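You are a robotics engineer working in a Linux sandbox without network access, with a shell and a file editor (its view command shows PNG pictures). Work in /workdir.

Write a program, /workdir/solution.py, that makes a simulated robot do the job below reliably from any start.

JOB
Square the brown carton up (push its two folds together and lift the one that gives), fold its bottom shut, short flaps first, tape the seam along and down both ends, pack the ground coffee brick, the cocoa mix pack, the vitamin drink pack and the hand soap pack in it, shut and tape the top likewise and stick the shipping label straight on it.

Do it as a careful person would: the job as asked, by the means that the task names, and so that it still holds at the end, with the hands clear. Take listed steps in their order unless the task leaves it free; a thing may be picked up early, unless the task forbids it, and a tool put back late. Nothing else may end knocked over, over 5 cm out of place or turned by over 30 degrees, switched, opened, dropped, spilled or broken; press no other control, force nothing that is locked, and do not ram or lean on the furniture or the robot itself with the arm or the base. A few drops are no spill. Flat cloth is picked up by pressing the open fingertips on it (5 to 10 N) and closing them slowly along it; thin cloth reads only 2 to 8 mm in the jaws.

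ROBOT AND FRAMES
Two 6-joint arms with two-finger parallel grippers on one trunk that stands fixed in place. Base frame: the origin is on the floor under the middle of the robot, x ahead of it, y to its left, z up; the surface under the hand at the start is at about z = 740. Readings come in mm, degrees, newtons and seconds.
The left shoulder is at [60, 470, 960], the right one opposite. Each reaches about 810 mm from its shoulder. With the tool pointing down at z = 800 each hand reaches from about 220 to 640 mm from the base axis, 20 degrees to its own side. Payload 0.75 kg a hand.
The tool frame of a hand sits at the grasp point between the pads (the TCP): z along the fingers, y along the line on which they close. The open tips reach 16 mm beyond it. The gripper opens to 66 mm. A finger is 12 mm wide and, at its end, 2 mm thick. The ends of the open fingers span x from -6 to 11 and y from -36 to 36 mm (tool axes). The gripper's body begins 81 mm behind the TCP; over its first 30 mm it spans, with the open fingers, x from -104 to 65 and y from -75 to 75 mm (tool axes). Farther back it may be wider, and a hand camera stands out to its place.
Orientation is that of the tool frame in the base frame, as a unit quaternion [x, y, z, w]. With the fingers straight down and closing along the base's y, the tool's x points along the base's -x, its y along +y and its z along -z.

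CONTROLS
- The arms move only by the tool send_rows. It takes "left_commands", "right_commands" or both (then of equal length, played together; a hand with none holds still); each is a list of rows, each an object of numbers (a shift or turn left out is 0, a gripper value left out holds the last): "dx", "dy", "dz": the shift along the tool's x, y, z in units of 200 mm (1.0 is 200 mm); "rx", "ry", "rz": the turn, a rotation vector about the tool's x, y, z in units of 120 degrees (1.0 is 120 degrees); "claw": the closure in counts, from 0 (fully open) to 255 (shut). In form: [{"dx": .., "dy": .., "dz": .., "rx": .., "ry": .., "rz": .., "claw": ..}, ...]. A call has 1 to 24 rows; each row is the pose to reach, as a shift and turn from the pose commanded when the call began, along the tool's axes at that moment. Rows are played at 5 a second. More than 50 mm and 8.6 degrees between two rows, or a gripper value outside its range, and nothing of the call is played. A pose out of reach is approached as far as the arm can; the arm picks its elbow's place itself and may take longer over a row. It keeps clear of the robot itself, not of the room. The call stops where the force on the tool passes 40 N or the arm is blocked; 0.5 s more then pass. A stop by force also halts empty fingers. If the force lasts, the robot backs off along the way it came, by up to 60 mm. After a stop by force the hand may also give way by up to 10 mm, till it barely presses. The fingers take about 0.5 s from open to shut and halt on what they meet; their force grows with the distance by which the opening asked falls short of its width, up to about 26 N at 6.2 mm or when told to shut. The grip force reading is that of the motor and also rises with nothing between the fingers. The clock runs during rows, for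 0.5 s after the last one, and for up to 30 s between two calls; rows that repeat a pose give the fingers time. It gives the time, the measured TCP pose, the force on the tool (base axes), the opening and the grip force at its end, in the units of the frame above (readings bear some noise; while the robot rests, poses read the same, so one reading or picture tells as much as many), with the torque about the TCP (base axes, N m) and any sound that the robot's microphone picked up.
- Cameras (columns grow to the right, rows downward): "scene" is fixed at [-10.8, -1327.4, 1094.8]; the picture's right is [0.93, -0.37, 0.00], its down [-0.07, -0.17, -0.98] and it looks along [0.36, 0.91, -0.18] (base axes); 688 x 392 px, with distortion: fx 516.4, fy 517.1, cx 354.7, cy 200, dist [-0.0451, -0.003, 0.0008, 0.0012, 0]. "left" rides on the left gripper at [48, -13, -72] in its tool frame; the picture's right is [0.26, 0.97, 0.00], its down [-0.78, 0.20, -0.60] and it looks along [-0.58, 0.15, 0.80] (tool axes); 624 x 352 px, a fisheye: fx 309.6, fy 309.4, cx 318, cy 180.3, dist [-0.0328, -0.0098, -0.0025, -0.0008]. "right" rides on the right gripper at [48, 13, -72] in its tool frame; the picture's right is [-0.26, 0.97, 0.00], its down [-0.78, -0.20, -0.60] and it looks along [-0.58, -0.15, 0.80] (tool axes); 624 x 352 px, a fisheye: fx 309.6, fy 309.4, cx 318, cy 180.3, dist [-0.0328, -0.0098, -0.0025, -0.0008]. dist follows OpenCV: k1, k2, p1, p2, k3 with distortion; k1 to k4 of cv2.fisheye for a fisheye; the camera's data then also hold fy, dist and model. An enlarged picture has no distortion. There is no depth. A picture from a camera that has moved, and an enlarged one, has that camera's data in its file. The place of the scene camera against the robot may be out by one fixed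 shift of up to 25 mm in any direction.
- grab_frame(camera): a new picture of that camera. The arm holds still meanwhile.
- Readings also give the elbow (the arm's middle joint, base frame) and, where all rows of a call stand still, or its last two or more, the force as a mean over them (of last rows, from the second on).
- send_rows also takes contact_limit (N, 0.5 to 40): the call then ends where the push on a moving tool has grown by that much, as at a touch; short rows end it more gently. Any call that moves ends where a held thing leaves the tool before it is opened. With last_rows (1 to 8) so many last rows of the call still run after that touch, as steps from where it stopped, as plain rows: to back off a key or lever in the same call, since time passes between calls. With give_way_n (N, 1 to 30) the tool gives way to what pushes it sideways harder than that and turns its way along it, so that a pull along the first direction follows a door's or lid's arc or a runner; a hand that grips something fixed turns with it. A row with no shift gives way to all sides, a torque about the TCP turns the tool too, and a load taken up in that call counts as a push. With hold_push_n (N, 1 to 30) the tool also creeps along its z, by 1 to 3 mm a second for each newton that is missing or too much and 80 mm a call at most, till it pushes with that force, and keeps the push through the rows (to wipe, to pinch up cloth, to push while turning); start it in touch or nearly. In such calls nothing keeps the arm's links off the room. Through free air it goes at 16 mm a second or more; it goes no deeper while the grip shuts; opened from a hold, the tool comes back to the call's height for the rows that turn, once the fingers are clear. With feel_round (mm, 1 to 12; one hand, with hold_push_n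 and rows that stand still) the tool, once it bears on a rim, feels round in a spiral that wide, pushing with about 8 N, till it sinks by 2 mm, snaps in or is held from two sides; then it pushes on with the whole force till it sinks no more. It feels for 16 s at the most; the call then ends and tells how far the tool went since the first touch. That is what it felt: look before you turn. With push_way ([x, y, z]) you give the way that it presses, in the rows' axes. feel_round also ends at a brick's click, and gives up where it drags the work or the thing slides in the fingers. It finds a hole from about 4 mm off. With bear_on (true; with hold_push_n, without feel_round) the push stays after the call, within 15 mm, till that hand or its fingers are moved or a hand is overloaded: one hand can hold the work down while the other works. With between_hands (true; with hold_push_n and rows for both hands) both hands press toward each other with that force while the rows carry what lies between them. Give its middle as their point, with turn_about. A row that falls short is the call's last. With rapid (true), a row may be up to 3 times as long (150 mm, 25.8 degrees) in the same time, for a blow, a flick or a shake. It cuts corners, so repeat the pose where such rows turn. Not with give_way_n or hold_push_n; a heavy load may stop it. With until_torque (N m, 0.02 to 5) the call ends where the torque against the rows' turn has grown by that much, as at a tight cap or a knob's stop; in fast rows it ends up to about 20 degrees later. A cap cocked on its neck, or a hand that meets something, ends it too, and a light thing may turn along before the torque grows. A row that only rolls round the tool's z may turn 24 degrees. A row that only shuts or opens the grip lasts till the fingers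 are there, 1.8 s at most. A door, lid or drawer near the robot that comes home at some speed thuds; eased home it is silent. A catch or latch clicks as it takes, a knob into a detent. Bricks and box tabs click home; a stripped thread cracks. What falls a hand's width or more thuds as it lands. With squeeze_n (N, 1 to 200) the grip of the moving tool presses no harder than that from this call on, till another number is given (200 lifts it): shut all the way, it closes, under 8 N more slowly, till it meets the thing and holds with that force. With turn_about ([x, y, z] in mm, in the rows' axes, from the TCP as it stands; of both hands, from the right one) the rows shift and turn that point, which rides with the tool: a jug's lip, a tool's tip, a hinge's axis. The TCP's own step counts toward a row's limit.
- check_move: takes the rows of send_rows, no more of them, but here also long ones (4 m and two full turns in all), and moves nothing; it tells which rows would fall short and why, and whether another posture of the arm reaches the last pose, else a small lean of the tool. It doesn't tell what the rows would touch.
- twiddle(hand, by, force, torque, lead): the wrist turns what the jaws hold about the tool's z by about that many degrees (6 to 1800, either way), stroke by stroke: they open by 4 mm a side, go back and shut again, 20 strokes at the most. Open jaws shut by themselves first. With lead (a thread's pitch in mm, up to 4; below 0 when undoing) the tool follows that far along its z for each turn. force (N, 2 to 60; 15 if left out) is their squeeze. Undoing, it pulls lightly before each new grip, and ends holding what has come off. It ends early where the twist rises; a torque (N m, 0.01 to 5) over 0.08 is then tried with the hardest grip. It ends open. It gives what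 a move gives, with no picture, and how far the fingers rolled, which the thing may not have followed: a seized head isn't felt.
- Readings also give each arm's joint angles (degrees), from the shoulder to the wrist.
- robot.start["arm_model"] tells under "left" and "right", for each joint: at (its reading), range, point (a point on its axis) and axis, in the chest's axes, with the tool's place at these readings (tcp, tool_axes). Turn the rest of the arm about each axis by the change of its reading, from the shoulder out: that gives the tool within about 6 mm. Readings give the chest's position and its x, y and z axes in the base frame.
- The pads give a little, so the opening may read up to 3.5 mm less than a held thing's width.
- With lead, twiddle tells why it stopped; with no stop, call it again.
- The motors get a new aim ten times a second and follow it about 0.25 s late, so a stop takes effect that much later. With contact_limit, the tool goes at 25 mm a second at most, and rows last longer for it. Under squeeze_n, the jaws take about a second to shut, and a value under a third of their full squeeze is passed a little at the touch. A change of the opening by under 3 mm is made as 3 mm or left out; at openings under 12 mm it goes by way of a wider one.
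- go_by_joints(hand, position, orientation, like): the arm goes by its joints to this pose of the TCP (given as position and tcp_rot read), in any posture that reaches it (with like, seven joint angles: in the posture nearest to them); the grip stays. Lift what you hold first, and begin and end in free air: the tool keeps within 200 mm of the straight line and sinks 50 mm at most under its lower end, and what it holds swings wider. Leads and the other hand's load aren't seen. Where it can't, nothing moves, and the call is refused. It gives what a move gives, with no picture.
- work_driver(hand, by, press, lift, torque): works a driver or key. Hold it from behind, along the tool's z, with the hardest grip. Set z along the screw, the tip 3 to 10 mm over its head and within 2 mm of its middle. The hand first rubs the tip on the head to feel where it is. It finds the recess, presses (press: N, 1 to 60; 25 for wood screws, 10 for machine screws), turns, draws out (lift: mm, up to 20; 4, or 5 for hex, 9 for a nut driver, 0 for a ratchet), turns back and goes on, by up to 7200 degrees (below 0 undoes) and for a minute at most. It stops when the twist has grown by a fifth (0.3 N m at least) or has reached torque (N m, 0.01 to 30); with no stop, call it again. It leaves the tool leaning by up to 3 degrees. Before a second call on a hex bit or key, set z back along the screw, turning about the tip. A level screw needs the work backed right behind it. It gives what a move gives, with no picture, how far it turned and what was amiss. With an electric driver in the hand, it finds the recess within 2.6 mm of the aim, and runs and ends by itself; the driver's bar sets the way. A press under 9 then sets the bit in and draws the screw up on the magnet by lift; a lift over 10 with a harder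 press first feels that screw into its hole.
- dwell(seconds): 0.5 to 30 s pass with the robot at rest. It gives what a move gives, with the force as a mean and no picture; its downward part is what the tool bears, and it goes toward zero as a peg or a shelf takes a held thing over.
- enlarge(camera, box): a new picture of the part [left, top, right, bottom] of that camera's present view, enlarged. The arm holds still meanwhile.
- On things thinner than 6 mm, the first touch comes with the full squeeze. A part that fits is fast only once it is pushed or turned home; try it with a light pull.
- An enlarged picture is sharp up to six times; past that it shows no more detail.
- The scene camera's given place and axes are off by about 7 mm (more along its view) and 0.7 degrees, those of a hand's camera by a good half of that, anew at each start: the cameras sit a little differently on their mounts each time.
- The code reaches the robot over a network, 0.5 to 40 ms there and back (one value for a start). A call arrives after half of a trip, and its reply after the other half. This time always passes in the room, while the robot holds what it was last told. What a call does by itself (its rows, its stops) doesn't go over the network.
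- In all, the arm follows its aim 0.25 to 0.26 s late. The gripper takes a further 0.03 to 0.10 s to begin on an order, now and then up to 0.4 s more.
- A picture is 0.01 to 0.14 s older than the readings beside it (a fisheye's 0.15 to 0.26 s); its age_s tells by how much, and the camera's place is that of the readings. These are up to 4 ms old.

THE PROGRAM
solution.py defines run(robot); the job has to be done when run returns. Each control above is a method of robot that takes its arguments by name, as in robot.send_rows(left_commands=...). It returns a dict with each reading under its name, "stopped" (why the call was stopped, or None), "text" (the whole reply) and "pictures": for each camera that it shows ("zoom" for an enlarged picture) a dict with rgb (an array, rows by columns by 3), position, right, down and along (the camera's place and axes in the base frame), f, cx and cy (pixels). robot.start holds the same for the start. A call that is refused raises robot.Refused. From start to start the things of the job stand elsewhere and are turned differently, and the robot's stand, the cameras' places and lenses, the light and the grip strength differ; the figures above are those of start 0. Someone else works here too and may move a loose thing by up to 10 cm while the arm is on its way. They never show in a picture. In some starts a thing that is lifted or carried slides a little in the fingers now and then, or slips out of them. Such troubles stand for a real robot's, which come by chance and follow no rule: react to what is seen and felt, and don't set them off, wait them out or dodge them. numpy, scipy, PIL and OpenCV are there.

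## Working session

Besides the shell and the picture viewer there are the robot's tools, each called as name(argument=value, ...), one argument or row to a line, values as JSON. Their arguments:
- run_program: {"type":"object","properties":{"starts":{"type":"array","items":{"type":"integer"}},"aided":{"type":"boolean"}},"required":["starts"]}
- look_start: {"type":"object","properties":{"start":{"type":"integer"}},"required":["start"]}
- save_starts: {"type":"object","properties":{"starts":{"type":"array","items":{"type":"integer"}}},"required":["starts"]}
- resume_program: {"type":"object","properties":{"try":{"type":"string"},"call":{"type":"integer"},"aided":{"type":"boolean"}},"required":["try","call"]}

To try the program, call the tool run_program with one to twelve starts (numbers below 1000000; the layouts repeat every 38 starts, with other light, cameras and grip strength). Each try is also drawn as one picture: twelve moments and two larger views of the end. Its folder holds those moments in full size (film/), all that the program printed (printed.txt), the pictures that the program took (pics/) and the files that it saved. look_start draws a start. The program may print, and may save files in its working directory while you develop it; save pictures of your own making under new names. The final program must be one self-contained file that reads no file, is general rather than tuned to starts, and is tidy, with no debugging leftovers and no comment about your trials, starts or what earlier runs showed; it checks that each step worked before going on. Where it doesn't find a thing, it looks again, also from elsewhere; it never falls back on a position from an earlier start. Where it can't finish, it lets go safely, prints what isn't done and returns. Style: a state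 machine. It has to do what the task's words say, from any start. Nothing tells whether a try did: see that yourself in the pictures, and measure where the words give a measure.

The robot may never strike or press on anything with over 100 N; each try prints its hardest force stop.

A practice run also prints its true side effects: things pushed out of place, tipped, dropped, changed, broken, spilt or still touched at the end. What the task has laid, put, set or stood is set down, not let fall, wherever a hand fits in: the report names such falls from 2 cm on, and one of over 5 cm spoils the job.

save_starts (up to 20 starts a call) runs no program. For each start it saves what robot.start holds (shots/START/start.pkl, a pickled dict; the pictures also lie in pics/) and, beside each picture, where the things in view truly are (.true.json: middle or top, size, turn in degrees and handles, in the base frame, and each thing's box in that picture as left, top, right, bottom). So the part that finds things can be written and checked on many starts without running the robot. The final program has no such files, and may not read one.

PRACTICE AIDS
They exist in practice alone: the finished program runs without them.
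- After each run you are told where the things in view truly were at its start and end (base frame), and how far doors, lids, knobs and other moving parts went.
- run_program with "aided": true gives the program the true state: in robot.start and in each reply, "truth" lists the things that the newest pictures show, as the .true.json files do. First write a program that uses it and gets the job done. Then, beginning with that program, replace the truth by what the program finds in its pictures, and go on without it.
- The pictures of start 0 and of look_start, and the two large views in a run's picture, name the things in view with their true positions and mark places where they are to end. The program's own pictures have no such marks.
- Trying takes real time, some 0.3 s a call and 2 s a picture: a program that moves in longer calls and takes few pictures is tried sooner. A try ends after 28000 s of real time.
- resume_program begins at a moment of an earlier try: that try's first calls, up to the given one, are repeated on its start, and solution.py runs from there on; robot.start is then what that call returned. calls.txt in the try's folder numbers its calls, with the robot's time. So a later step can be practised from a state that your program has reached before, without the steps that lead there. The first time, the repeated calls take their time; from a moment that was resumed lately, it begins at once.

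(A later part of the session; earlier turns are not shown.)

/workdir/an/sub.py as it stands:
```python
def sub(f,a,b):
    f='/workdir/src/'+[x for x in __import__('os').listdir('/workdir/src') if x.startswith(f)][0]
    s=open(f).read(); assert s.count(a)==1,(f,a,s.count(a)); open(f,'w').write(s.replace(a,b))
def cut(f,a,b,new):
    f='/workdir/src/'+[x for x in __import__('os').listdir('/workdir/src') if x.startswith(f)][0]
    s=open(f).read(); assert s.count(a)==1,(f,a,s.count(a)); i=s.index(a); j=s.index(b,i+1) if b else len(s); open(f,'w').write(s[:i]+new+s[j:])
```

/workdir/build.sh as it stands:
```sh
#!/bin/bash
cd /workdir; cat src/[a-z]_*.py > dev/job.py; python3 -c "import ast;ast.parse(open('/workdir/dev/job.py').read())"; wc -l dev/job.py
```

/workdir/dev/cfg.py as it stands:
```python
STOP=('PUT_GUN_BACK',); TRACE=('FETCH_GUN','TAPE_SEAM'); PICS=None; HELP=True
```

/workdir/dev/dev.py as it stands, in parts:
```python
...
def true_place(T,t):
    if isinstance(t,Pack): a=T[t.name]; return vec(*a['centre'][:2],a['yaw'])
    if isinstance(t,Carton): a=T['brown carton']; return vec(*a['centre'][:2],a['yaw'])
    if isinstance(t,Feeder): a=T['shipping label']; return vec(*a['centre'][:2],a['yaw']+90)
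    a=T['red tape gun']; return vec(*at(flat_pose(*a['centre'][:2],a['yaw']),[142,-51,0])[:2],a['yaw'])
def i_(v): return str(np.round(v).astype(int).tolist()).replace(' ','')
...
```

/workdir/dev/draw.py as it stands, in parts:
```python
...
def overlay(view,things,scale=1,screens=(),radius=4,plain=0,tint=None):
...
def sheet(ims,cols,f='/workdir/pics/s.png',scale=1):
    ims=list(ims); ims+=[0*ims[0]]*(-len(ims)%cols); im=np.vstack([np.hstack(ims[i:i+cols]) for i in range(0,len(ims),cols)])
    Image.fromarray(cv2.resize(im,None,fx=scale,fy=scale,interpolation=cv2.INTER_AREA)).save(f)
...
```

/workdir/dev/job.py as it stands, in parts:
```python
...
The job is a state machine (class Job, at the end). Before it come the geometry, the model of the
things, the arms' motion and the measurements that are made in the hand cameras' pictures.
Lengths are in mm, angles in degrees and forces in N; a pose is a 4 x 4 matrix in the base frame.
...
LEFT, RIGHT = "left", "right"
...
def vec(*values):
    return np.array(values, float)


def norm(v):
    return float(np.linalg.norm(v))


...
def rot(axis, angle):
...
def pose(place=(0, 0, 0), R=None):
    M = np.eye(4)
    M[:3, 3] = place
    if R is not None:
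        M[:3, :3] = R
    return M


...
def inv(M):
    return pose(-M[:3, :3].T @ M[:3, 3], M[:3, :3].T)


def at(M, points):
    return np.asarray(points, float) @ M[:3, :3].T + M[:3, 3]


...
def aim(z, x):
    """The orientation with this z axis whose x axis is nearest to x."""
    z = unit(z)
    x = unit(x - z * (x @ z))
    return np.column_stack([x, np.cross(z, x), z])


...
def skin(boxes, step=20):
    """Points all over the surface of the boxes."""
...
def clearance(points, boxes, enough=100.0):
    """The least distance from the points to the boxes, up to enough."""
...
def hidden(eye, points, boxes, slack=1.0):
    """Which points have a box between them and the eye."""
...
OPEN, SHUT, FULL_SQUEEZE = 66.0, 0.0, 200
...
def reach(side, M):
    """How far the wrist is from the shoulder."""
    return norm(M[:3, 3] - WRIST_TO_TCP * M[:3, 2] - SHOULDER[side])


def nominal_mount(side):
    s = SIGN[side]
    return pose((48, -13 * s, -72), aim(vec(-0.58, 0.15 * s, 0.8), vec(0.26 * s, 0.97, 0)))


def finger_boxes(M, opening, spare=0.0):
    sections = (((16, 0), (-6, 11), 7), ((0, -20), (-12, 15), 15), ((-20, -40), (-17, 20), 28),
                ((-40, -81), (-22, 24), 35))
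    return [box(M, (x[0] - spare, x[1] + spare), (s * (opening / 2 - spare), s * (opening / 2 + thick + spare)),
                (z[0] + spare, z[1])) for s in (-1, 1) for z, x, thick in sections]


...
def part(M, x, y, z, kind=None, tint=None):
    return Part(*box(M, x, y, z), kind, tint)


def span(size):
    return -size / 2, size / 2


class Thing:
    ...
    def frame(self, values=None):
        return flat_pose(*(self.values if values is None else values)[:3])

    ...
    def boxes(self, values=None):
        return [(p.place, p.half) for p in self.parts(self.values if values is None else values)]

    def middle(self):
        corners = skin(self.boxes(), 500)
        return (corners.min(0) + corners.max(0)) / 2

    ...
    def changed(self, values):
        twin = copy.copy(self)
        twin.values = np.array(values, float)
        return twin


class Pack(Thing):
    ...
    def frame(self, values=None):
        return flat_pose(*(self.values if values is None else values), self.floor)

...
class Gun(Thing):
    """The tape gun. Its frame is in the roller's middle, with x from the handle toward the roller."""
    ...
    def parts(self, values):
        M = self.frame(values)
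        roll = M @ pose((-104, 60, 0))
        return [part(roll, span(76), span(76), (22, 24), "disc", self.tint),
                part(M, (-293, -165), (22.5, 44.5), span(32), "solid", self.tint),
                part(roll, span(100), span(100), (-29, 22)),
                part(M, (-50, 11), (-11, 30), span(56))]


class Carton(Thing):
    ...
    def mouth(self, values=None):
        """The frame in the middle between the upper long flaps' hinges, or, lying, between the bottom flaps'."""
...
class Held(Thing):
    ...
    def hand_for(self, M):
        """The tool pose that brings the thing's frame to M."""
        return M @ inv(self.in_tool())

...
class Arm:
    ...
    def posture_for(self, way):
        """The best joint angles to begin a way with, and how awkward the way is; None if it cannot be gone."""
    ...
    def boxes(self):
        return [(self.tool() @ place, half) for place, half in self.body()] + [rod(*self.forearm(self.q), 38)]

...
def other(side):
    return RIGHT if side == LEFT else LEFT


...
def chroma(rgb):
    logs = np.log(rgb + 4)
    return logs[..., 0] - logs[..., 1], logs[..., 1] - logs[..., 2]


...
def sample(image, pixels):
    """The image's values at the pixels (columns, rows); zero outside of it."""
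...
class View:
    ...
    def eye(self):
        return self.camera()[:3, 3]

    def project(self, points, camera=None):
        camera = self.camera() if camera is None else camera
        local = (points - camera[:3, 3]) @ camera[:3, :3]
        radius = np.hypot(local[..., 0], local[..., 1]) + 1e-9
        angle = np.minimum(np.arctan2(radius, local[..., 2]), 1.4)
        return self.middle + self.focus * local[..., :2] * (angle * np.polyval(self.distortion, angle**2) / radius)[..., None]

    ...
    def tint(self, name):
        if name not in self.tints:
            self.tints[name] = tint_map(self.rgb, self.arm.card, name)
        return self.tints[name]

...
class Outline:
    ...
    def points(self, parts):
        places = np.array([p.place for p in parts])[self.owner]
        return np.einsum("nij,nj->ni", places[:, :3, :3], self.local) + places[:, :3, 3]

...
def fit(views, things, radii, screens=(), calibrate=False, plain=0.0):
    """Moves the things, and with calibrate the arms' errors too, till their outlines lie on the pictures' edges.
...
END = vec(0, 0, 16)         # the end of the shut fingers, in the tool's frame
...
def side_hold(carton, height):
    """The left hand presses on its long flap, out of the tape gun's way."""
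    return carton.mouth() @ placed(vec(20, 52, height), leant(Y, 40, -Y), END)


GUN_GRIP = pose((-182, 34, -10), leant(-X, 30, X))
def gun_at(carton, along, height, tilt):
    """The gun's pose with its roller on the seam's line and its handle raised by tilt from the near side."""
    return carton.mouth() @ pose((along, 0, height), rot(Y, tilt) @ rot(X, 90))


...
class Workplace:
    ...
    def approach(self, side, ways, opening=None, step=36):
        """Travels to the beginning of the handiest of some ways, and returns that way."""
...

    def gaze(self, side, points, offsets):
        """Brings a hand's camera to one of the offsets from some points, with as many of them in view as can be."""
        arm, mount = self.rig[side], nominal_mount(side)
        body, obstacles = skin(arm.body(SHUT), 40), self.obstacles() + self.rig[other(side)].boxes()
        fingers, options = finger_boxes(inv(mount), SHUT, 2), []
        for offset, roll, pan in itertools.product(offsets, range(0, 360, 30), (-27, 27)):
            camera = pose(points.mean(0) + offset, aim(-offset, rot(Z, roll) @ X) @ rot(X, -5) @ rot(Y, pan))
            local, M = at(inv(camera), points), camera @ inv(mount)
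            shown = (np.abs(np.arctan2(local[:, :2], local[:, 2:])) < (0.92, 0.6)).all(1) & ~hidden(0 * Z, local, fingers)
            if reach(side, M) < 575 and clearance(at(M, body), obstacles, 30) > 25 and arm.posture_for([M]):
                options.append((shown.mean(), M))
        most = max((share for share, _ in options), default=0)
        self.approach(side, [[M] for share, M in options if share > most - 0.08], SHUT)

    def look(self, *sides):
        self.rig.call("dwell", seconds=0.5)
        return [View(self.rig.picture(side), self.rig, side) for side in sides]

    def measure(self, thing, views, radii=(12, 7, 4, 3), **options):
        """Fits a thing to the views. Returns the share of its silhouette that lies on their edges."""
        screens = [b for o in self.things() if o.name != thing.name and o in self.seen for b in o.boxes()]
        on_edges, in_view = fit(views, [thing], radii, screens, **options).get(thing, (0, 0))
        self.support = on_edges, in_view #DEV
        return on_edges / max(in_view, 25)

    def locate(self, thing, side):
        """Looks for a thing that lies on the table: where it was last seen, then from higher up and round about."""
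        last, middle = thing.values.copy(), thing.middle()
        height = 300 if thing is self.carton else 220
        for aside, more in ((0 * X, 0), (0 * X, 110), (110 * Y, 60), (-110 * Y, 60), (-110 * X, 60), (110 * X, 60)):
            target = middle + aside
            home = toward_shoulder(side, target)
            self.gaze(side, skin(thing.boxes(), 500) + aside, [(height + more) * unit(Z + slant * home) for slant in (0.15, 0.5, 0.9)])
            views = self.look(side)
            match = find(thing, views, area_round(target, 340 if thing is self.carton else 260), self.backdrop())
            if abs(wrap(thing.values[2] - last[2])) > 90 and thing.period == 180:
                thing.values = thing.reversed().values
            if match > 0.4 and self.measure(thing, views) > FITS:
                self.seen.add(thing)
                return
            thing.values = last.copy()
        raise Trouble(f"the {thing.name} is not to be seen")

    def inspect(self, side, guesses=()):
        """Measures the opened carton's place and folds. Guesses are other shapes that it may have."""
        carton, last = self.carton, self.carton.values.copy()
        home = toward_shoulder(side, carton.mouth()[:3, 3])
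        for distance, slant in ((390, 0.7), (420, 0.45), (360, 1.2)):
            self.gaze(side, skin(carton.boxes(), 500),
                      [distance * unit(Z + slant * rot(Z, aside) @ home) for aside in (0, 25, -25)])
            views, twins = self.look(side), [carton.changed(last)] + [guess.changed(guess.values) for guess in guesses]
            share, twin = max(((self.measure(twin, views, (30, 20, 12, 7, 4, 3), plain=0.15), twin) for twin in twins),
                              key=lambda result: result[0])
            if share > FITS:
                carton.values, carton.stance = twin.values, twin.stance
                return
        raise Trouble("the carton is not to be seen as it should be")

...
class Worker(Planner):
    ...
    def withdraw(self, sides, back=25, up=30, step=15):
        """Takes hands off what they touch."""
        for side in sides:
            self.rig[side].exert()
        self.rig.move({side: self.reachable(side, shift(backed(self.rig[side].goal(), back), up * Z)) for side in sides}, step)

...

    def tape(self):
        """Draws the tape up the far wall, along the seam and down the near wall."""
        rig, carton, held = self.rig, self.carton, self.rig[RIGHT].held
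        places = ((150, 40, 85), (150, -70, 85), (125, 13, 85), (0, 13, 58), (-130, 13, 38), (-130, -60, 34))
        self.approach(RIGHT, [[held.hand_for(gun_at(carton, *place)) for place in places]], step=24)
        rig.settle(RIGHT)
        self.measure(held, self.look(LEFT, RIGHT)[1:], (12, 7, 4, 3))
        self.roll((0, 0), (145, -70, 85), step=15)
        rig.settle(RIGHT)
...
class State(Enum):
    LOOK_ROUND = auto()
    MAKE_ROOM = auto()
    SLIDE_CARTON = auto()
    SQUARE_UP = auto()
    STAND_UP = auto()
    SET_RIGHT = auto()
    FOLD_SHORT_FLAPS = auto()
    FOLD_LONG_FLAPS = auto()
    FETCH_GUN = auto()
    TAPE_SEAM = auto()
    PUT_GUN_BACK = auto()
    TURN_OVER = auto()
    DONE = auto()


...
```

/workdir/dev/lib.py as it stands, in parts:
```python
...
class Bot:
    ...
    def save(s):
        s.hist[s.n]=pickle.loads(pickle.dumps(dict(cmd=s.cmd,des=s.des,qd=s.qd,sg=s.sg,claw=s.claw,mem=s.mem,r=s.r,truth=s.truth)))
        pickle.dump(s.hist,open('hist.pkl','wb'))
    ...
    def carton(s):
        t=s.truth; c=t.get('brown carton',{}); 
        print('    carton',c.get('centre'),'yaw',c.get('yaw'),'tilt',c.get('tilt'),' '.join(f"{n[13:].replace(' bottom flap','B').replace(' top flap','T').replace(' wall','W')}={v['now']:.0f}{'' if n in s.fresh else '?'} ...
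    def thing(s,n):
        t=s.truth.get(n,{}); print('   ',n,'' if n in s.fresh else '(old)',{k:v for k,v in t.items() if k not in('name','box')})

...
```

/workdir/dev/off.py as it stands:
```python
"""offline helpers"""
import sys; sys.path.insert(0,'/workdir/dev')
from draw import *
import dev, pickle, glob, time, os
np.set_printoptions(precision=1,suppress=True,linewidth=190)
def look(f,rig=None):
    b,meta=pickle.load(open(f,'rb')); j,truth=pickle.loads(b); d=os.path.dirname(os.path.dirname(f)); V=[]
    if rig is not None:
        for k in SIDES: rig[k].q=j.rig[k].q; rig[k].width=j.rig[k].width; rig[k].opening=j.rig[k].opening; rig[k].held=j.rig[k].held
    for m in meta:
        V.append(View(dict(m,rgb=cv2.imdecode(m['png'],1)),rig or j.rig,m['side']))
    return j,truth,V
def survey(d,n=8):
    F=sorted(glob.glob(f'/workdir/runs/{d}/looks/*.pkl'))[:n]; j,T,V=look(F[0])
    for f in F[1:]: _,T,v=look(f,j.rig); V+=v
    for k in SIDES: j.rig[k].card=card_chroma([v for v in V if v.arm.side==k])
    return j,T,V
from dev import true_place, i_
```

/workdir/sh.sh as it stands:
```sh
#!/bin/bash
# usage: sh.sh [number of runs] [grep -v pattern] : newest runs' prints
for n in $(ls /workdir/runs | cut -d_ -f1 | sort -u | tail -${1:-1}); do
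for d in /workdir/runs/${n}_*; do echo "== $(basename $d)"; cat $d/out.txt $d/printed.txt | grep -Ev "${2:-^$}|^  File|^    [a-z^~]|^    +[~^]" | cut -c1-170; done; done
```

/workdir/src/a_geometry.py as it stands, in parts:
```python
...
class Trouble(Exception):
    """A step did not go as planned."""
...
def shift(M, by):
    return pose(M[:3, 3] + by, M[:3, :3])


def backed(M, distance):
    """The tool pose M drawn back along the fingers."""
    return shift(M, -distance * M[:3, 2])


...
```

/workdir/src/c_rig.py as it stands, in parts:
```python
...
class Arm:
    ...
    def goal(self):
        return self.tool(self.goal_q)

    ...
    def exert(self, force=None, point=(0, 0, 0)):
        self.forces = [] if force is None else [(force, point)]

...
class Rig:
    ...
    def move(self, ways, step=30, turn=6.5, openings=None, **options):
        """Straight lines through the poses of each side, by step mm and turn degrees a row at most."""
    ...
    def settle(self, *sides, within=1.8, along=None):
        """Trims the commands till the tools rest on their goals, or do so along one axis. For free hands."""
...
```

```bash
cd /workdir && ./sh.sh
```

```text
== 075_start13
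0.5 from /workdir/runs/073_start13/ck/0256_FETCH_GUN_t469.pkl
256 t=469 FETCH_GUN
  257 r[-21,-138,203] lag[1,1,-1] F[-4,-2,-2] w0  T[417,-13,866] yaw 166 tilt 90 bB90 bT5 fB90 fT-1 lB90 lW88 rB90
  259 inspected [396,-82,-13,87,95,96,91,92] err [0,5,1,-1,5,6,0,2] tilt 90
  260 r[146,-375,-77] lag[0,1,0] F[0,0,2] w0  T[417,-13,866] yaw 166 tilt 90 bB90 bT5 fB90 fT-1 lB90 lW88 rB90
  263 r[73,-394,5] lag[-1,0,0] F[3,2,0] w0  T[418,-13,866] yaw 166 tilt 90 bB90 bT5 fB90 fT-1 lB90 lW88 rB90
  266 r[85,-302,-31] lag[-3,-2,1] F[-3,-2,0] w0  T[418,-13,866] yaw 166 tilt 90 bB90 bT5 fB90 fT-1 lB90 lW88 rB90
  268 see tape g BAD 20/51 [671,-529,355] by [-1,1,0] err[-13,-27,-17]
  269 r[128,-469,-31] lag[-2,1,-1] F[1,1,2] w0  T[418,-13,866] yaw 166 tilt 90 bB90 bT5 fB90 fT-1 lB90 lW88 rB90
  272 r[2,-412,-33] lag[2,1,-1] F[3,2,-1] w0  T[418,-13,866] yaw 166 tilt 90 bB90 bT5 fB90 fT-1 lB90 lW88 rB90
  274 see tape g 37/44 [685,-497,12] by [2,2,2] err[1,5,0]
  275 r[183,-384,-131] lag[-2,0,-2] F[-3,0,1] w43  T[418,-13,866] yaw 166 tilt 90 bB90 bT5 fB90 fT-1 lB90 lW88 rB90
  277 see tape g 40/79 [685,-499,12] by [0,-3,0] err[1,3,0]
  278 r[193,-381,-150] lag[-3,0,-2] F[-2,-1,2] w43  T[418,-13,866] yaw 166 tilt 90 bB90 bT5 fB90 fT-1 lB90 lW88 rB90
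  279 r[198,-380,-148] lag[1,1,0] F[-3,-1,2] w43  T[418,-13,866] yaw 166 tilt 90 bB90 bT5 fB90 fT-1 lB90 lW88 rB90
  280 r[210,-375,-171] lag[1,0,1] F[-4,-2,6] w43  T[418,-13,866] yaw 166 tilt 90 bB90 bT5 fB90 fT-1 lB90 lW88 rB90
  281 r[211,-374,-171] lag[2,1,1] F[-4,-1,4] w22  T[418,-13,866] yaw 166 tilt 90 bB90 bT5 fB90 fT-1 lB90 lW88 rB90
  282 roller [380,-330,-95] true [382,-334,-115] turn [-1,7,0] lag[1,1,-1] F[-1,0,-7] w22  T[418,-13,866] yaw 166
282 t=506 TAPE_SEAM
  283 roller [400,-380,0] true [414,-372,-18] turn [-2,9,0] lag[167,-236,-142] F[-6,-2,-5] w22  T[418,-13,866] yaw 166
  284 roller [151,2,41] true [156,23,37] turn [-2,9,1] lag[0,2,1] F[-7,-5,-8] w22  T[418,-13,866] yaw 166
  285 roller [151,2,41] true [156,25,38] turn [-2,9,1] lag[1,1,2] F[3,3,0] w22  T[418,-13,866] yaw 166
  288 see tape g BAD 8/18 [2,1,2,0,-1,0] by [2,1,2,0,-1,0] err[3,-1,-7]
  289 roller [146,2,-67] true [149,22,-68] turn [-2,9,0] lag[1,1,3] F[2,0,-1] w22  T[418,-13,866] yaw 166
  290 roller [143,1,-71] true [148,22,-72] turn [-2,9,1] lag[-1,1,-1] F[2,1,-2] w22  T[418,-13,866] yaw 166
  291 roller [115,0,-72] true [128,19,-74] turn [-1,8,3] lag[-2,0,-3] F[10,4,-4] w22  T[418,-13,866] yaw 166
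  292 roller [113,0,-33] true [128,19,-37] turn [-1,8,4] lag[-3,1,-4] F[3,0,-7] w22  T[418,-13,866] yaw 166
  293 roller [107,3,10] true [120,22,7] turn [-1,8,3] lag[-7,2,1] F[2,-1,-6] w22  T[418,-13,866] yaw 166
  294 roller [104,2,19] true [111,23,17] turn [-2,8,1] lag[-3,2,-5] F[6,5,-3] w22  T[418,-13,866] yaw 166
  295 roller [122,-9,-2] true [128,11,-4] turn [-1,8,1] lag[6,-4,-13] F[8,4,-2] w22  T[418,-13,866] yaw 166
   ! 296 heard: rip, rip
  296 roller [62,-3,9] true [92,16,15] turn [-1,7,8] lag[0,-2,-2] F[4,4,3] w24  T[418,-13,866] yaw 166
   ! 299 heard: rip
  299 roller [31,-11,13] true [46,12,14] turn [-2,8,3] lag[21,-8,2] F[18,4,6] w22  T[417,-13,867] yaw 166
  300 l[-71,6,15] lag[-5,-3,-33] F[-5,1,-12] w66  T[414,-11,866] yaw 166 tilt 90 bB90 bT2 fB90 fT-1 lB90 lW88 rB90
   ! 301 stopped in row 4 (left hand): the arm was blocked (hand on the other arm); the commanded pose is now the measured one
  301 l[-73,5,16] lag[0,0,0] F[1,-1,2] w0  T[414,-11,866] yaw 166 tilt 90 bB90 bT2 fB90 fT-1 lB90 lW88 rB90
ws[side][-1], rows[side], joint)
                                           for joint in fine[side].T])) for side in routes}, openings)
job.Stopped: stopped in row 4 (left hand): the arm was blocked (hand on the other arm); the commanded pose is now the measured one
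```

```bash
cd /workdir && ls runs/075_start13/looks; python - <<'E'
import sys; sys.path.insert(0,'dev')
from off import *
j,T,V=look('runs/075_start13/looks/0288.pkl'); h=j.rig[RIGHT].held
ims=[overlay(V[0],[j.carton],plain=.5),overlay(V[1],[h])]
j,T,V=look('runs/075_start13/looks/0277.pkl'); ims.append(overlay(V[0],[j.gun]))
j,T,V=look('runs/075_start13/looks/0268.pkl'); ims.append(overlay(V[0],[j.gun]))
j,T,V=look('runs/075_start13/looks/0298.pkl'); ims.append(overlay(V[0],[]))
j,T,V=look('runs/075_start13/looks/0259.pkl'); ims.append(overlay(V[0],[j.carton],plain=.5))
sheet(ims,2)
E
```

```text
0259.pkl
0262.pkl
0265.pkl
0268.pkl
0271.pkl
0274.pkl
0277.pkl
0288.pkl
0298.pkl
```

View /workdir/pics/s.png

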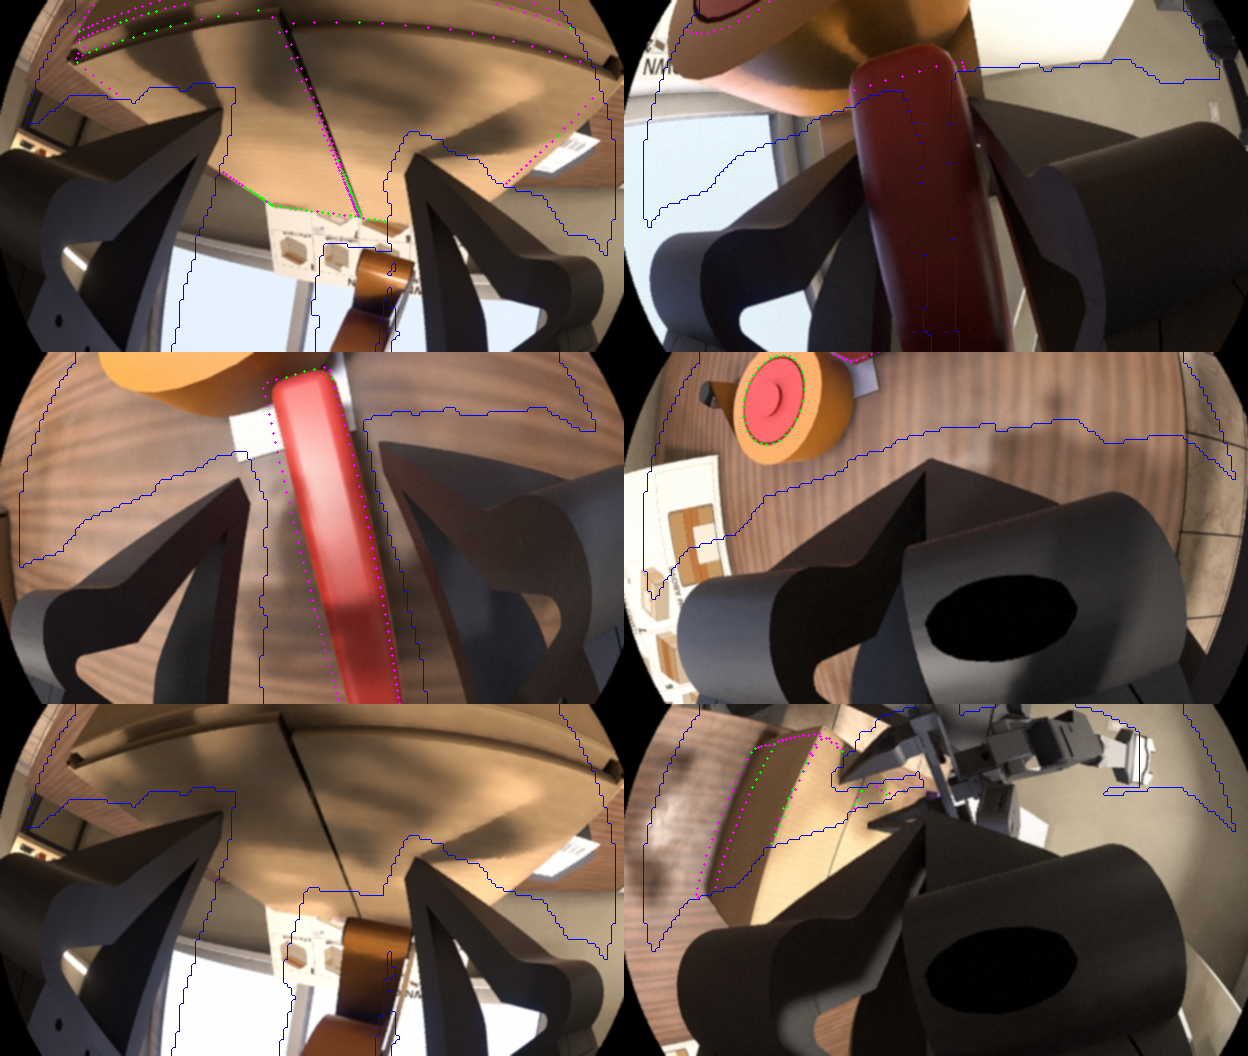

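```bash
cd /workdir && python - <<'E'
import sys; sys.path.insert(0,'an')
from sub import *
cut('f',"    def gaze(self","    def look(",'''    def gaze(self, side, points, offsets):
        """Brings a hand's camera to one of the offsets from some points, with as many of them in view as can be."""
        arm, mount = self.rig[side], nominal_mount(side)
        body, obstacles = skin(arm.body(OPEN), 40), self.obstacles() + self.rig[other(side)].boxes()
        fingers, options = finger_boxes(inv(mount), OPEN, 4), []
        for offset, roll, tilt in itertools.product(offsets, range(0, 360, 30), (-14, -4)):
            camera = pose(points.mean(0) + offset, aim(-offset, rot(Z, roll) @ X) @ rot(X, tilt))
            local, M = at(inv(camera), points), camera @ inv(mount)
            shown = (np.abs(np.arctan2(local[:, :2], local[:, 2:])) < (0.9, 0.55)).all(1) & ~hidden(0 * Z, local, fingers)
            if reach(side, M) < 575 and clearance(at(M, body), obstacles, 30) > 25 and arm.posture_for([M]):
                options.append((shown.mean(), M))
        most = max((share for share, _ in options), default=0)
        self.approach(side, [[M] for share, M in options if share > most - 0.1], OPEN)

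''')
sub('f',"self.gaze(side, skin(thing.boxes(), 500) + aside, [","self.gaze(side, thing.landmarks() + aside, [")
sub('f',"self.gaze(side, skin(carton.boxes(), 500),\n                      [","self.gaze(side, carton.landmarks(), [")
sub('b',"""    def middle(self):""","""    def landmarks(self):
        return skin([(p.place, p.half) for p in self.parts(self.values) if p.kind], 500)

    def middle(self):""")
E
./build.sh; python - <<'E'
import sys; sys.path.insert(0,'/workdir/dev')
from off import *
import job
F=[f for f in sorted(glob.glob('/workdir/runs/075*/looks/*'))+sorted(glob.glob('/workdir/runs/05[89]*/looks/*'))]
G=[]
for f in F:
    j,T,V=look(f)
    if len(V)==1 and V[0].arm.side==RIGHT and j.state.name in('LOOK_ROUND','FETCH_GUN') and norm(V[0].eye()[:2]-j.gun.middle()[:2])<260: G.append((f,j,T,V))
print(len(G))
for w,z0,z1,x1 in ((22,-16,16,-165),(21,-10,10,-165),(20,-12,12,-165),(22,-8,8,-165),(20,-8,14,-165),(19,-12,15,-165)):
    def parts(s,values):
        M=s.frame(values); roll=M@pose((-104,60,0))
        return [part(roll,span(76),span(76),(22,24),'disc','red'),part(M,(-293,x1),(33.5-w/2,33.5+w/2),(z0,z1),'solid','red'),part(roll,span(100),span(100),(-29,22))]
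    Gun.parts=parts; o=[]
    for f,j,T,V in G:
        j.gun.values=true_place(T,j.gun); r=fit(V,[j.gun],(14,8,4,3))[j.gun]; o.append('%d/%d'%tuple(r)+i_(j.gun.values-true_place(T,j.gun)))
    print(w,z0,z1,*o)
# band tint
ims=[]
for n in (288,298):
    j,T,V=look(f'/workdir/runs/075_start13/looks/0{n}.pkl'); v=V[0]; ims.append(overlay(v,[],tint='orange'))
    c=j.carton; c0=c.values.copy(); print(fit([v],[c],(20,12,7,4,3),plain=.5)[c],c.values-c0)
    for p in ((383,268),(385,280),(378,300),(370,335)) if n==288 else ((375,230),(375,250),(375,290),(360,335)): a,b=chroma(v.rgb[p[1],p[0]]); print(v.rgb[p[1],p[0]],round(a-v.arm.card[0],2),round(b-v.arm.card[1],2))
sheet(ims,2)
E
```

```text
1995 dev/job.py
9
22 -16 16 40/45[1,7,0] 7/7[1,4,-1] 24/29[1,2,-2] 0/0[0,0,0] 38/79[1,3,0] 53/75[-4,7,0] 41/53[2,4,0] 53/69[-1,4,1] 35/56[-1,-1,-1]
21 -10 10 36/41[1,6,1] 7/7[2,7,1] 22/29[-1,-4,-5] 0/0[0,0,0] 46/85[3,7,0] 54/71[-4,8,1] 38/50[3,7,1] 55/65[-2,3,0] 39/54[0,1,0]
20 -12 12 37/42[2,6,1] 6/7[2,7,1] 23/29[-1,-3,-4] 0/0[0,0,0] 18/83[2,5,0] 50/74[-4,8,1] 39/50[3,7,1] 53/67[-2,4,1] 34/55[0,1,0]
22 -8 8 37/42[0,5,0] 7/7[2,8,1] 22/28[-1,-5,-5] 0/0[0,0,0] 67/88[4,7,0] 52/72[-4,8,1] 38/50[3,7,1] 56/63[-2,3,0] 38/54[0,2,0]
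20 -8 14 39/43[2,6,0] 7/7[2,6,0] 23/30[-2,-6,-6] 0/0[0,0,0] 40/83[1,7,0] 47/73[-4,8,1] 42/53[3,6,1] 53/65[-2,4,1] 35/55[0,1,0]
19 -12 15 41/43[2,6,0] 7/7[2,7,1] 23/30[-1,-4,-5] 0/0[0,0,0] 34/81[1,5,0] 51/74[-4,8,1] 41/51[3,6,1] 49/67[-2,4,1] 32/56[0,1,0]
[41 84] [ 0.2  2.3  0.2  1.3  0.  -3.2 -0.5 -0.1]
[183.  112.7  54.7] 0.24 0.37
[213.6 143.7  85.5] 0.16 0.18
[36.6 18.9 17.6] 0.34 -0.26
[91.7 47.6 26.1] 0.39 0.22
[39 84] [ 0.4  2.6  0.3  1.3  0.  -3.2 -0.6 -0.2]
[121.6  69.3  27. ] 0.31 0.54
[145.1  85.6  35.1] 0.28 0.51
[47.9 27.2 19.7] 0.28 -0.04
[101.8  53.4  27.2] 0.38 0.29
```

View /workdir/pics/s.png

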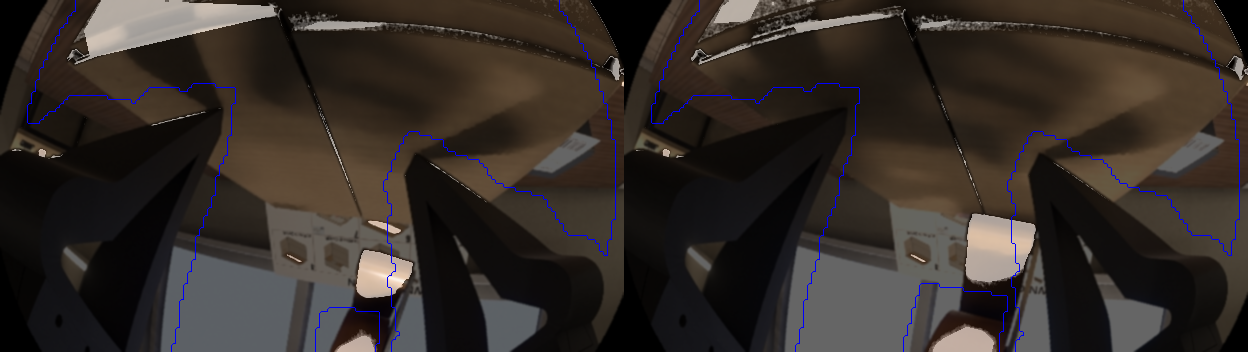

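```bash
cd /workdir && python - <<'E'
import sys; sys.path.insert(0,'an')
from sub import *
sub('b','(22.5, 44.5), span(32), "solid"','(22.5, 44.5), span(16), "solid"')
sub('b',"""                part(roll, span(100), span(100), (-29, 22)),
""","""                part(roll, span(100), span(100), (-29, 22)),
""")
cut('h',"    def tape(self):",None,'''    def aim_gun(self):
        """The gun pivots in the jaws under its weight. The left camera shows how far the roller is off the seam by that."""
        rig, held = self.rig, self.rig[RIGHT].held
        across = np.arange(-80.0, 81)
        band = np.stack(np.meshgrid(np.arange(-16, 5, 4), [-9], across, indexing="ij"), -1).reshape(6, -1, 3)
        for attempt in range(5):
            self.roll((0, 0), (140, 32, 85), step=12)
            rig.settle(RIGHT)
            view = self.look(LEFT)[0]
            if attempt == 0:
                twin = self.carton.changed(self.carton.values)
                self.measure(twin, [view], (20, 12, 7, 4, 3), plain=0.5)
                self.carton.values[:3] = twin.values[:3]
            profile = sample(view.tint("orange"), view.project(at(held.frame(), band))).mean(0)
            match = np.convolve(profile, np.repeat((-1, 1, -1), (8, 48, 8)) / 48, "same")
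            aside = across[match.argmax()] if match.max() > 0.3 else 0
            print('   aim', match.max(), aside) #DEV
            held.values[4] += math.degrees(aside / norm(GUN_GRIP[:3, 3]))
            if match.max() > 0.5 and abs(aside) < 5:
                return
        raise Trouble("the gun's roller is not to be seen")

    def tape(self):
        """Draws the tape up the far wall, along the seam and down the near wall."""
        rig, carton, held = self.rig, self.carton, self.rig[RIGHT].held
        held.values[4] = -8
        places = ((150, 40, 85), (150, -70, 85), (125, 13, 85), (0, 13, 58), (-130, 13, 38), (-130, -60, 34))
        self.approach(RIGHT, [[held.hand_for(gun_at(carton, *place)) for place in places]], step=24)
        self.aim_gun()
        self.roll((0, 0), (145, 0, 85), (145, -70, 85), step=15)
        rig.settle(RIGHT)
        self.roll((-4, 0), (121, -70, 85), step=6)
        self.roll((-4, 0), (121, -30, 85))
        self.roll((-4, 2), (121, 8, 85))
        self.roll((-3, 2), (116, 22, 84))
        self.roll((-3, 0), (95, 22, 83))
        self.roll((-3, -4), (90, 8, 82), step=6)
        self.roll((-4, -4), (65, 6, 80))
        rig[LEFT].exert()
        rig.move({LEFT: shift(backed(rig[LEFT].goal(), 25), 25 * Z)}, 12)
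        way = self.approach(LEFT, [[side_hold(carton, 35), side_hold(carton, 3)]], SHUT)
        rig[LEFT].exert(-9 * Z, END)
        rig.move({LEFT: way[1]}, 7)
        self.roll((-4, -4), (20, 4, 72))
        self.roll((-4, -4), (-25, 2, 64))
        self.roll((-4, -4), (-70, 0, 54))
        self.roll((-4, -4), (-115, -2, 44))
        self.roll((-4, -4), (-135, -2, 38))
        self.roll((-3, -3), (-148, -2, 36), step=6)
        self.roll((0, -3), (-138, -18, 34), step=6)
        self.roll((4, -4), (-122, -22, 34), step=6)
        self.roll((4, -4), (-122, -45, 34))
        self.roll((4, -4), (-122, -66, 34))
        self.roll((0, 0), (-140, -62, 34), (-145, 50, 40), step=15)
        self.withdraw([LEFT], 40, 30)
        self.inspect(LEFT) #DEV
''')
E
./build.sh; echo "STOP=('PUT_GUN_BACK',); TRACE=('TAPE_SEAM'); PICS=None; HELP=True" > dev/cfg.py
```

```text
2020 dev/job.py
```

resume_program(
  try="075_start13",
  call=282,
  aided=true,
)

```text
start 13: the program ran to its end; ended at 575 s after 41 calls; force stops 0; side effects: wj gun is still touched; picture: runs/076_start13/film.png
truly, at the start (base frame, mm): brown carton middle [380.0, -203.0, 742.0], turned 23.0 degrees; ground coffee brick middle [338.0, 23.0, 760.0], turned 2.0 degrees; brown carton inside top [398.0, -244.0, 818.0], turned 23.0 degrees; cocoa mix pack middle [322.0, 152.0, 758.0], turned -155.0 degrees; vitamin drink pack middle [494.0, 144.0, 755.0], turned 96.0 degrees; hand soap pack middle [437.0, 304.0, 755.0], turned -178.0 degrees; shipping label middle [603.0, 86.0, 815.0], turned -110.0 degrees; brown carton left wall middle [348.0, -216.0, 748.0], turned to 2.0 degrees (shut 90.0, open 0.0); brown carton left bottom flap middle [381.0, -295.0, 748.0],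 turned to 0.0 degrees (shut 90.0, open 0.0); brown carton front bottom flap middle [415.0, -285.0, 742.0], turned to 0.0 degrees (shut 90.0, open 0.0); brown carton left top flap middle [315.0, -138.0, 748.0], turned to 0.0 degrees (shut 90.0, open 0.0); brown carton back wall middle [518.0, -144.0, 751.0], turned to 178.0 degrees (shut 90.0, open 0.0); brown carton front top flap middle [346.0, -121.0, 742.0], turned to 0.0 degrees (shut 90.0, open 0.0); brown carton back bottom flap middle [553.0, -226.0, 751.0], turned to 0.0 degrees (shut 90.0, open 0.0); brown carton back top flap middle [484.0, -62.0, 751.0], turned to 0.0 degrees (shut 90.0, open 0.0); brown carton right bottom flap middle [584.0, -209.0, 744.0], turned to -0.0 degrees (shut 90.0, open 0.0)
truly, at the end (base frame, mm): brown carton middle [419.0, -11.0, 866.0], turned 166.0 degrees; ground coffee brick middle [555.0, 326.0, 760.0], turned 0.0 degrees; brown carton inside top [400.0, -86.0, 911.0], turned 166.0 degrees; cocoa mix pack middle [316.0, 329.0, 758.0], turned -179.0 degrees; vitamin drink pack middle [494.0, 144.0, 755.0], turned 96.0 degrees; hand soap pack middle [437.0, 304.0, 755.0], turned -178.0 degrees; shipping label middle [603.0, 86.0, 815.0], turned -110.0 degrees; red tape gun middle [193.0, -34.0, 1095.0], turned -14.0 degrees; brown carton right bottom flap middle [326.0, -68.0, 913.0], turned to 90.0 degrees (shut 90.0, open 0.0); brown carton front bottom flap middle [409.0, -48.0, 917.0], turned to 90.3 degrees (shut 90.0, open 0.0); brown carton right wall middle [289.0, -58.0, 866.0], turned to 88.0 degrees (shut 90.0, open 0.0); brown carton back bottom flap middle [386.0, -122.0, 917.0], turned to 90.2 degrees (shut 90.0, open 0.0); brown carton left bottom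 flap middle [469.0, -102.0, 913.0], turned to 90.0 degrees (shut 90.0, open 0.0); brown carton back wall middle [376.0, -159.0, 866.0], turned to 92.0 degrees (shut 90.0, open 0.0); brown carton right top flap middle [289.0, -58.0, 782.0], turned to 0.0 degrees (shut 90.0, open 0.0); brown carton front top flap middle [419.0, -11.0, 778.0], turned to 0.2 degrees (shut 90.0, open 0.0)
truly, parts that move: brown carton left wall turns from 90 (shut) to 0 (open) degrees: 2 at the start, 2 to 88.2 on the way, 88 at the end; brown carton left bottom flap turns from 90 (shut) to 0 (open) degrees: 0 at the start, 0 to 90 on the way, 90 at the end; brown carton front bottom flap turns from 90 (shut) to 0 (open) degrees: 0 at the start, 0 to 90.3 on the way, 90.3 at the end; brown carton left top flap turns from 90 (shut) to 0 (open) degrees: 0 at the start, 0 to 0.2 on the way, 0.2 at the end; brown carton back wall turns from 90 (shut) to 0 (open) degrees: 178 at the start, 91.8 to 178 on the way, 92 at the end; brown carton front top flap turns from 90 (shut) to 0 (open) degrees: 0 at the start, 0 to 0.2 on the way, 0.2 at the end; brown carton back bottom flap turns from 90 (shut) to 0 (open) degrees: 0 at the start, 0 to 90.3 on the way, 90.2 at the end; brown carton back top flap turns from 90 (shut) to 0 (open) degrees: 0 at the start, 0 to 5 on the way, 4.5 at the end
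```

```bash
cd /workdir && ./sh.sh
```

```text
== 076_start13
0.3 from /workdir/runs/075_start13/ck/0282_TAPE_SEAM_t506.pkl
282 t=506 TAPE_SEAM
  283 roller [427,-378,17] true [446,-361,-6] turn [-2,11,0] lag[185,-240,-122] F[-7,-3,-6] w22  T[418,-13,866] yaw 166
  284 roller [151,2,42] true [155,36,36] turn [-2,12,0] lag[0,1,2] F[-7,-6,-8] w22  T[418,-13,866] yaw 166
  285 roller [142,1,32] true [145,37,27] turn [-2,12,0] lag[2,1,-1] F[8,6,-1] w22  T[418,-13,866] yaw 166
  286 roller [141,0,32] true [144,34,27] turn [-2,12,0] lag[1,0,0] F[8,6,0] w22  T[418,-13,866] yaw 166
   aim 0.8318382869086538 -37.0
  289 roller [138,3,36] true [141,3,28] turn [0,1,0] lag[-2,1,4] F[-7,-6,-8] w22  T[418,-13,866] yaw 166
  290 roller [140,1,34] true [143,0,26] turn [0,1,0] lag[-1,1,2] F[-4,-3,-6] w22  T[418,-13,866] yaw 166
  291 roller [142,-1,31] true [145,-1,23] turn [0,1,0] lag[1,0,-1] F[-3,-2,-5] w22  T[418,-13,866] yaw 166
  292 roller [139,-2,30] true [142,-2,23] turn [0,1,0] lag[0,-1,-2] F[-3,-1,-6] w22  T[418,-13,866] yaw 166
   aim 0.9504646876400025 -3.0
  295 roller [147,0,-73] true [148,-1,-79] turn [0,0,-1] lag[3,0,-3] F[7,6,-2] w22  T[418,-13,866] yaw 166
  296 roller [145,0,-74] true [148,-4,-80] turn [0,0,0] lag[0,1,-4] F[3,4,-4] w22  T[418,-13,866] yaw 166
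  297 roller [144,2,-70] true [146,-2,-77] turn [0,0,0] lag[-1,1,0] F[7,6,-3] w22  T[418,-13,866] yaw 166
  298 roller [116,0,-67] true [127,-1,-75] turn [0,0,3] lag[-2,0,3] F[11,5,-3] w22  T[418,-13,866] yaw 166
  299 roller [115,1,-27] true [125,-1,-35] turn [0,0,2] lag[-4,0,3] F[-2,-5,-8] w22  T[418,-13,866] yaw 166
   ! 300 heard: rip
  300 roller [107,4,17] true [118,3,9] turn [0,0,2] lag[-9,2,8] F[-6,-6,-8] w22  T[418,-13,866] yaw 166
  301 roller [99,6,28] true [104,5,21] turn [0,0,0] lag[-10,3,6] F[1,1,-6] w22  T[418,-13,866] yaw 166
  302 roller [80,5,24] true [87,3,16] turn [0,0,1] lag[-8,4,1] F[6,6,0] w22  T[418,-13,866] yaw 166
   ! 303 heard: rip
  303 roller [78,4,20] true [84,1,12] turn [0,0,1] lag[-8,0,12] F[6,5,6] w22  T[418,-13,866] yaw 166
   ! 304 heard: rip
  304 roller [51,6,20] true [56,0,13] turn [0,-2,1] lag[-10,1,14] F[5,3,7] w22  T[418,-13,866] yaw 166
  305 l[-65,6,47] lag[0,-1,0] F[-1,0,-4] w66  T[418,-11,866] yaw 166 tilt 90 bB90 bT4 fB90 fT-1 lB90 lW88 rB90
  306 l[0,62,211] lag[-22,11,174] F[2,-1,3] w0  T[418,-11,866] yaw 166 tilt 90 bB90 bT4 fB90 fT-1 lB90 lW88 rB90
  307 l[20,52,31] lag[0,0,-4] F[-5,2,0] w0  T[418,-11,866] yaw 166 tilt 90 bB90 bT4 fB90 fT-1 lB90 lW88 rB90
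  308 l[20,51,4] lag[0,-1,1] F[1,0,19] w0  T[418,-15,866] yaw 166 tilt 90 bB90 bT4 fB90 fT-1 lB90 lW88 rB90
   ! 309 heard: rip
  309 roller [8,5,18] true [15,2,12] turn [0,-1,0] lag[-8,-1,15] F[4,4,10] w22  T[418,-15,866] yaw 166
   ! 310 heard: rip
  310 roller [-32,6,16] true [-21,-1,12] turn [0,-2,2] lag[-5,-1,14] F[3,4,8] w22  T[418,-15,866] yaw 166
   ! 311 heard: rip
  311 roller [-76,2,10] true [-58,-2,13] turn [0,-2,4] lag[-4,-3,11] F[1,1,6] w22  T[418,-15,866] yaw 166
   ! 312 heard: rip
  312 roller [-117,0,2] true [-95,-5,13] turn [0,-2,7] lag[-2,-2,4] F[1,-1,4] w23  T[418,-15,866] yaw 166
  313 roller [-152,-2,-16] true [-147,2,-21] turn [0,1,-2] lag[-7,-2,-6] F[3,-4,-5] w22  T[418,-15,866] yaw 166
  314 roller [-159,-3,-12] true [-155,-2,-18] turn [0,0,-2] lag[-4,-3,-4] F[3,-4,-5] w22  T[418,-15,866] yaw 166
  315 roller [-140,-5,-24] true [-134,-3,-29] turn [0,0,-1] lag[1,-3,-3] F[-1,1,-2] w22  T[418,-15,866] yaw 166
  316 roller [-122,-6,-29] true [-123,-9,-41] turn [0,-1,-4] lag[3,-3,-5] F[-6,4,-4] w23  T[418,-15,866] yaw 166
  317 roller [-120,-8,-50] true [-123,-10,-63] turn [0,-1,-5] lag[4,-4,-3] F[-3,0,-2] w23  T[418,-15,866] yaw 166
  318 roller [-119,-7,-71] true [-125,-7,-85] turn [0,-1,-6] lag[5,-3,-3] F[-4,0,-2] w23  T[418,-15,866] yaw 166
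  319 roller [-141,-2,52] true [-147,-1,38] turn [0,-1,-6] lag[3,-1,1] F[0,0,-6] w23  T[418,-15,866] yaw 166
  320 l[22,78,63] lag[2,0,-1] F[1,0,-3] w0  T[419,-11,866] yaw 166 tilt 90 bB90 bT4 fB90 fT-1 lB90 lW88 rB90
  321 l[-122,116,172] lag[0,-1,0] F[6,-4,2] w66  T[419,-11,866] yaw 166 tilt 90 bB90 bT4 fB90 fT-1 lB90 lW88 rB90
  323 inspected [397,-83,-14,88,83,82,115,70] err [-1,2,0,0,-7,-8,25,-20] tilt 90
323 t=575 PUT_GUN_BACK
```

```bash
cd /workdir && python - <<'E'
import sys; sys.path.insert(0,'dev')
from off import *
j,T,V=look('runs/076_start13/looks/0323.pkl')
Image.fromarray(cv2.resize(V[0].rgb.clip(0,255).astype(np.uint8),None,fx=1.5,fy=1.5,interpolation=cv2.INTER_CUBIC)).save('pics/s.png')
E
ls runs/076_start13 runs/076_start13/film; grep -n "heard" runs/04[6-9]*/out.txt runs/050*/out.txt | cut -c1-150 | head -30
```

```text
runs/076_start13:
calls.txt
ck
film
film.png
looks
out.txt
pics
printed.txt
solution.py

runs/076_start13/film:
00_467s.png
01_467s.png
02_494s.png
03_494s.png
04_494s.png
05_521s.png
06_521s.png
07_548s.png
08_548s.png
09_548s.png
10_575s.png
11_575s.png
runs/046_start18/out.txt:9:   ! 134 ['heard: rip']
runs/046_start18/out.txt:11:   ! 136 ['heard: rip']
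runs/048_start18/out.txt:1:   ! 158 ['heard: snap']
runs/048_start18/out.txt:3:   ! 160 ['heard: rip']
runs/048_start18/out.txt:6:   ! 165 ['heard: rip']
runs/048_start18/out.txt:8:   ! 167 ['heard: rip']
runs/048_start18/out.txt:10:   ! 169 ['heard: rip']
runs/049_start18/out.txt:6:   ! 177 ['heard: rip']
runs/049_start18/out.txt:9:   ! 179 ['heard: rip, rip']
runs/049_start18/out.txt:12:   ! 181 ['heard: rip']
runs/049_start18/out.txt:15:   ! 183 ['heard: rip']
runs/049_start18/out.txt:22:   ! 194 ['heard: rip']
runs/049_start18/out.txt:26:   ! 199 ['heard: rip']
runs/050_start18/out.txt:4:   ! 191 ['heard: rip']
runs/050_start18/out.txt:6:   ! 193 ['heard: rip']
runs/050_start18/out.txt:8:   ! 195 ['heard: rip']
runs/050_start18/out.txt:18:   ! 215 ['heard: snap']
```

View /workdir/pics/s.png

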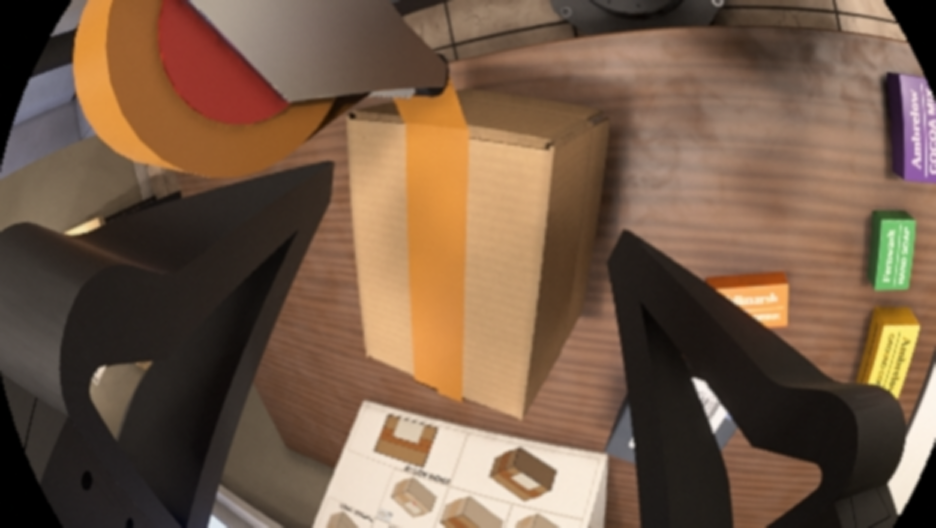

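```bash
cd /workdir && cat > dev/trial.py <<'E'
from job import *
def shot(s,side,point,offsets,name):
    s.gaze(side,np.array([point,point+1.]),offsets); v=s.look(side)[0]; p=v.project(point)
    b=[int(np.clip(p[0]-90,0,444)),int(np.clip(p[1]-60,0,232))]; r=s.rig.robot.enlarge(camera=side,box=b+[b[0]+180,b[1]+120]); cv2.imwrite(f'v_{name}.png',r['pictures']['zoom']['rgb'][...,::-1])
def patch(Dev):
    def f(s):
        M=s.carton.mouth(); R=M[:3,:3]
        shot(s,LEFT,at(M,(-114,0,5)),[R@vec(a,200,z) for a in (0,-40) for z in (50,90)],'a')
        shot(s,LEFT,at(M,(114,0,-15)),[R@vec(a,200,z) for a in (70,110) for z in (60,100,140)],'b')
        return State.DONE
    Dev.put_gun_back=f
E
cat > vs.sh <<'E'
#!/bin/bash
cd /workdir; python - "$@" <<'P'
import sys,glob; sys.path.insert(0,'dev')
from draw import *
n=sorted(glob.glob('runs/*'))[-1][:8]; F=sorted(glob.glob(n+'*/v_*.png')); w=int(sys.argv[2]) if len(sys.argv)>2 else 500
ims=[cv2.imread(f)[...,::-1] for f in F]; sheet([cv2.resize(i,(w,w*2//3),interpolation=cv2.INTER_AREA) for i in ims],int(sys.argv[1])); print([f[-9:] for f in F])
P
E
chmod +x vs.sh
```

```text
(no output)
```

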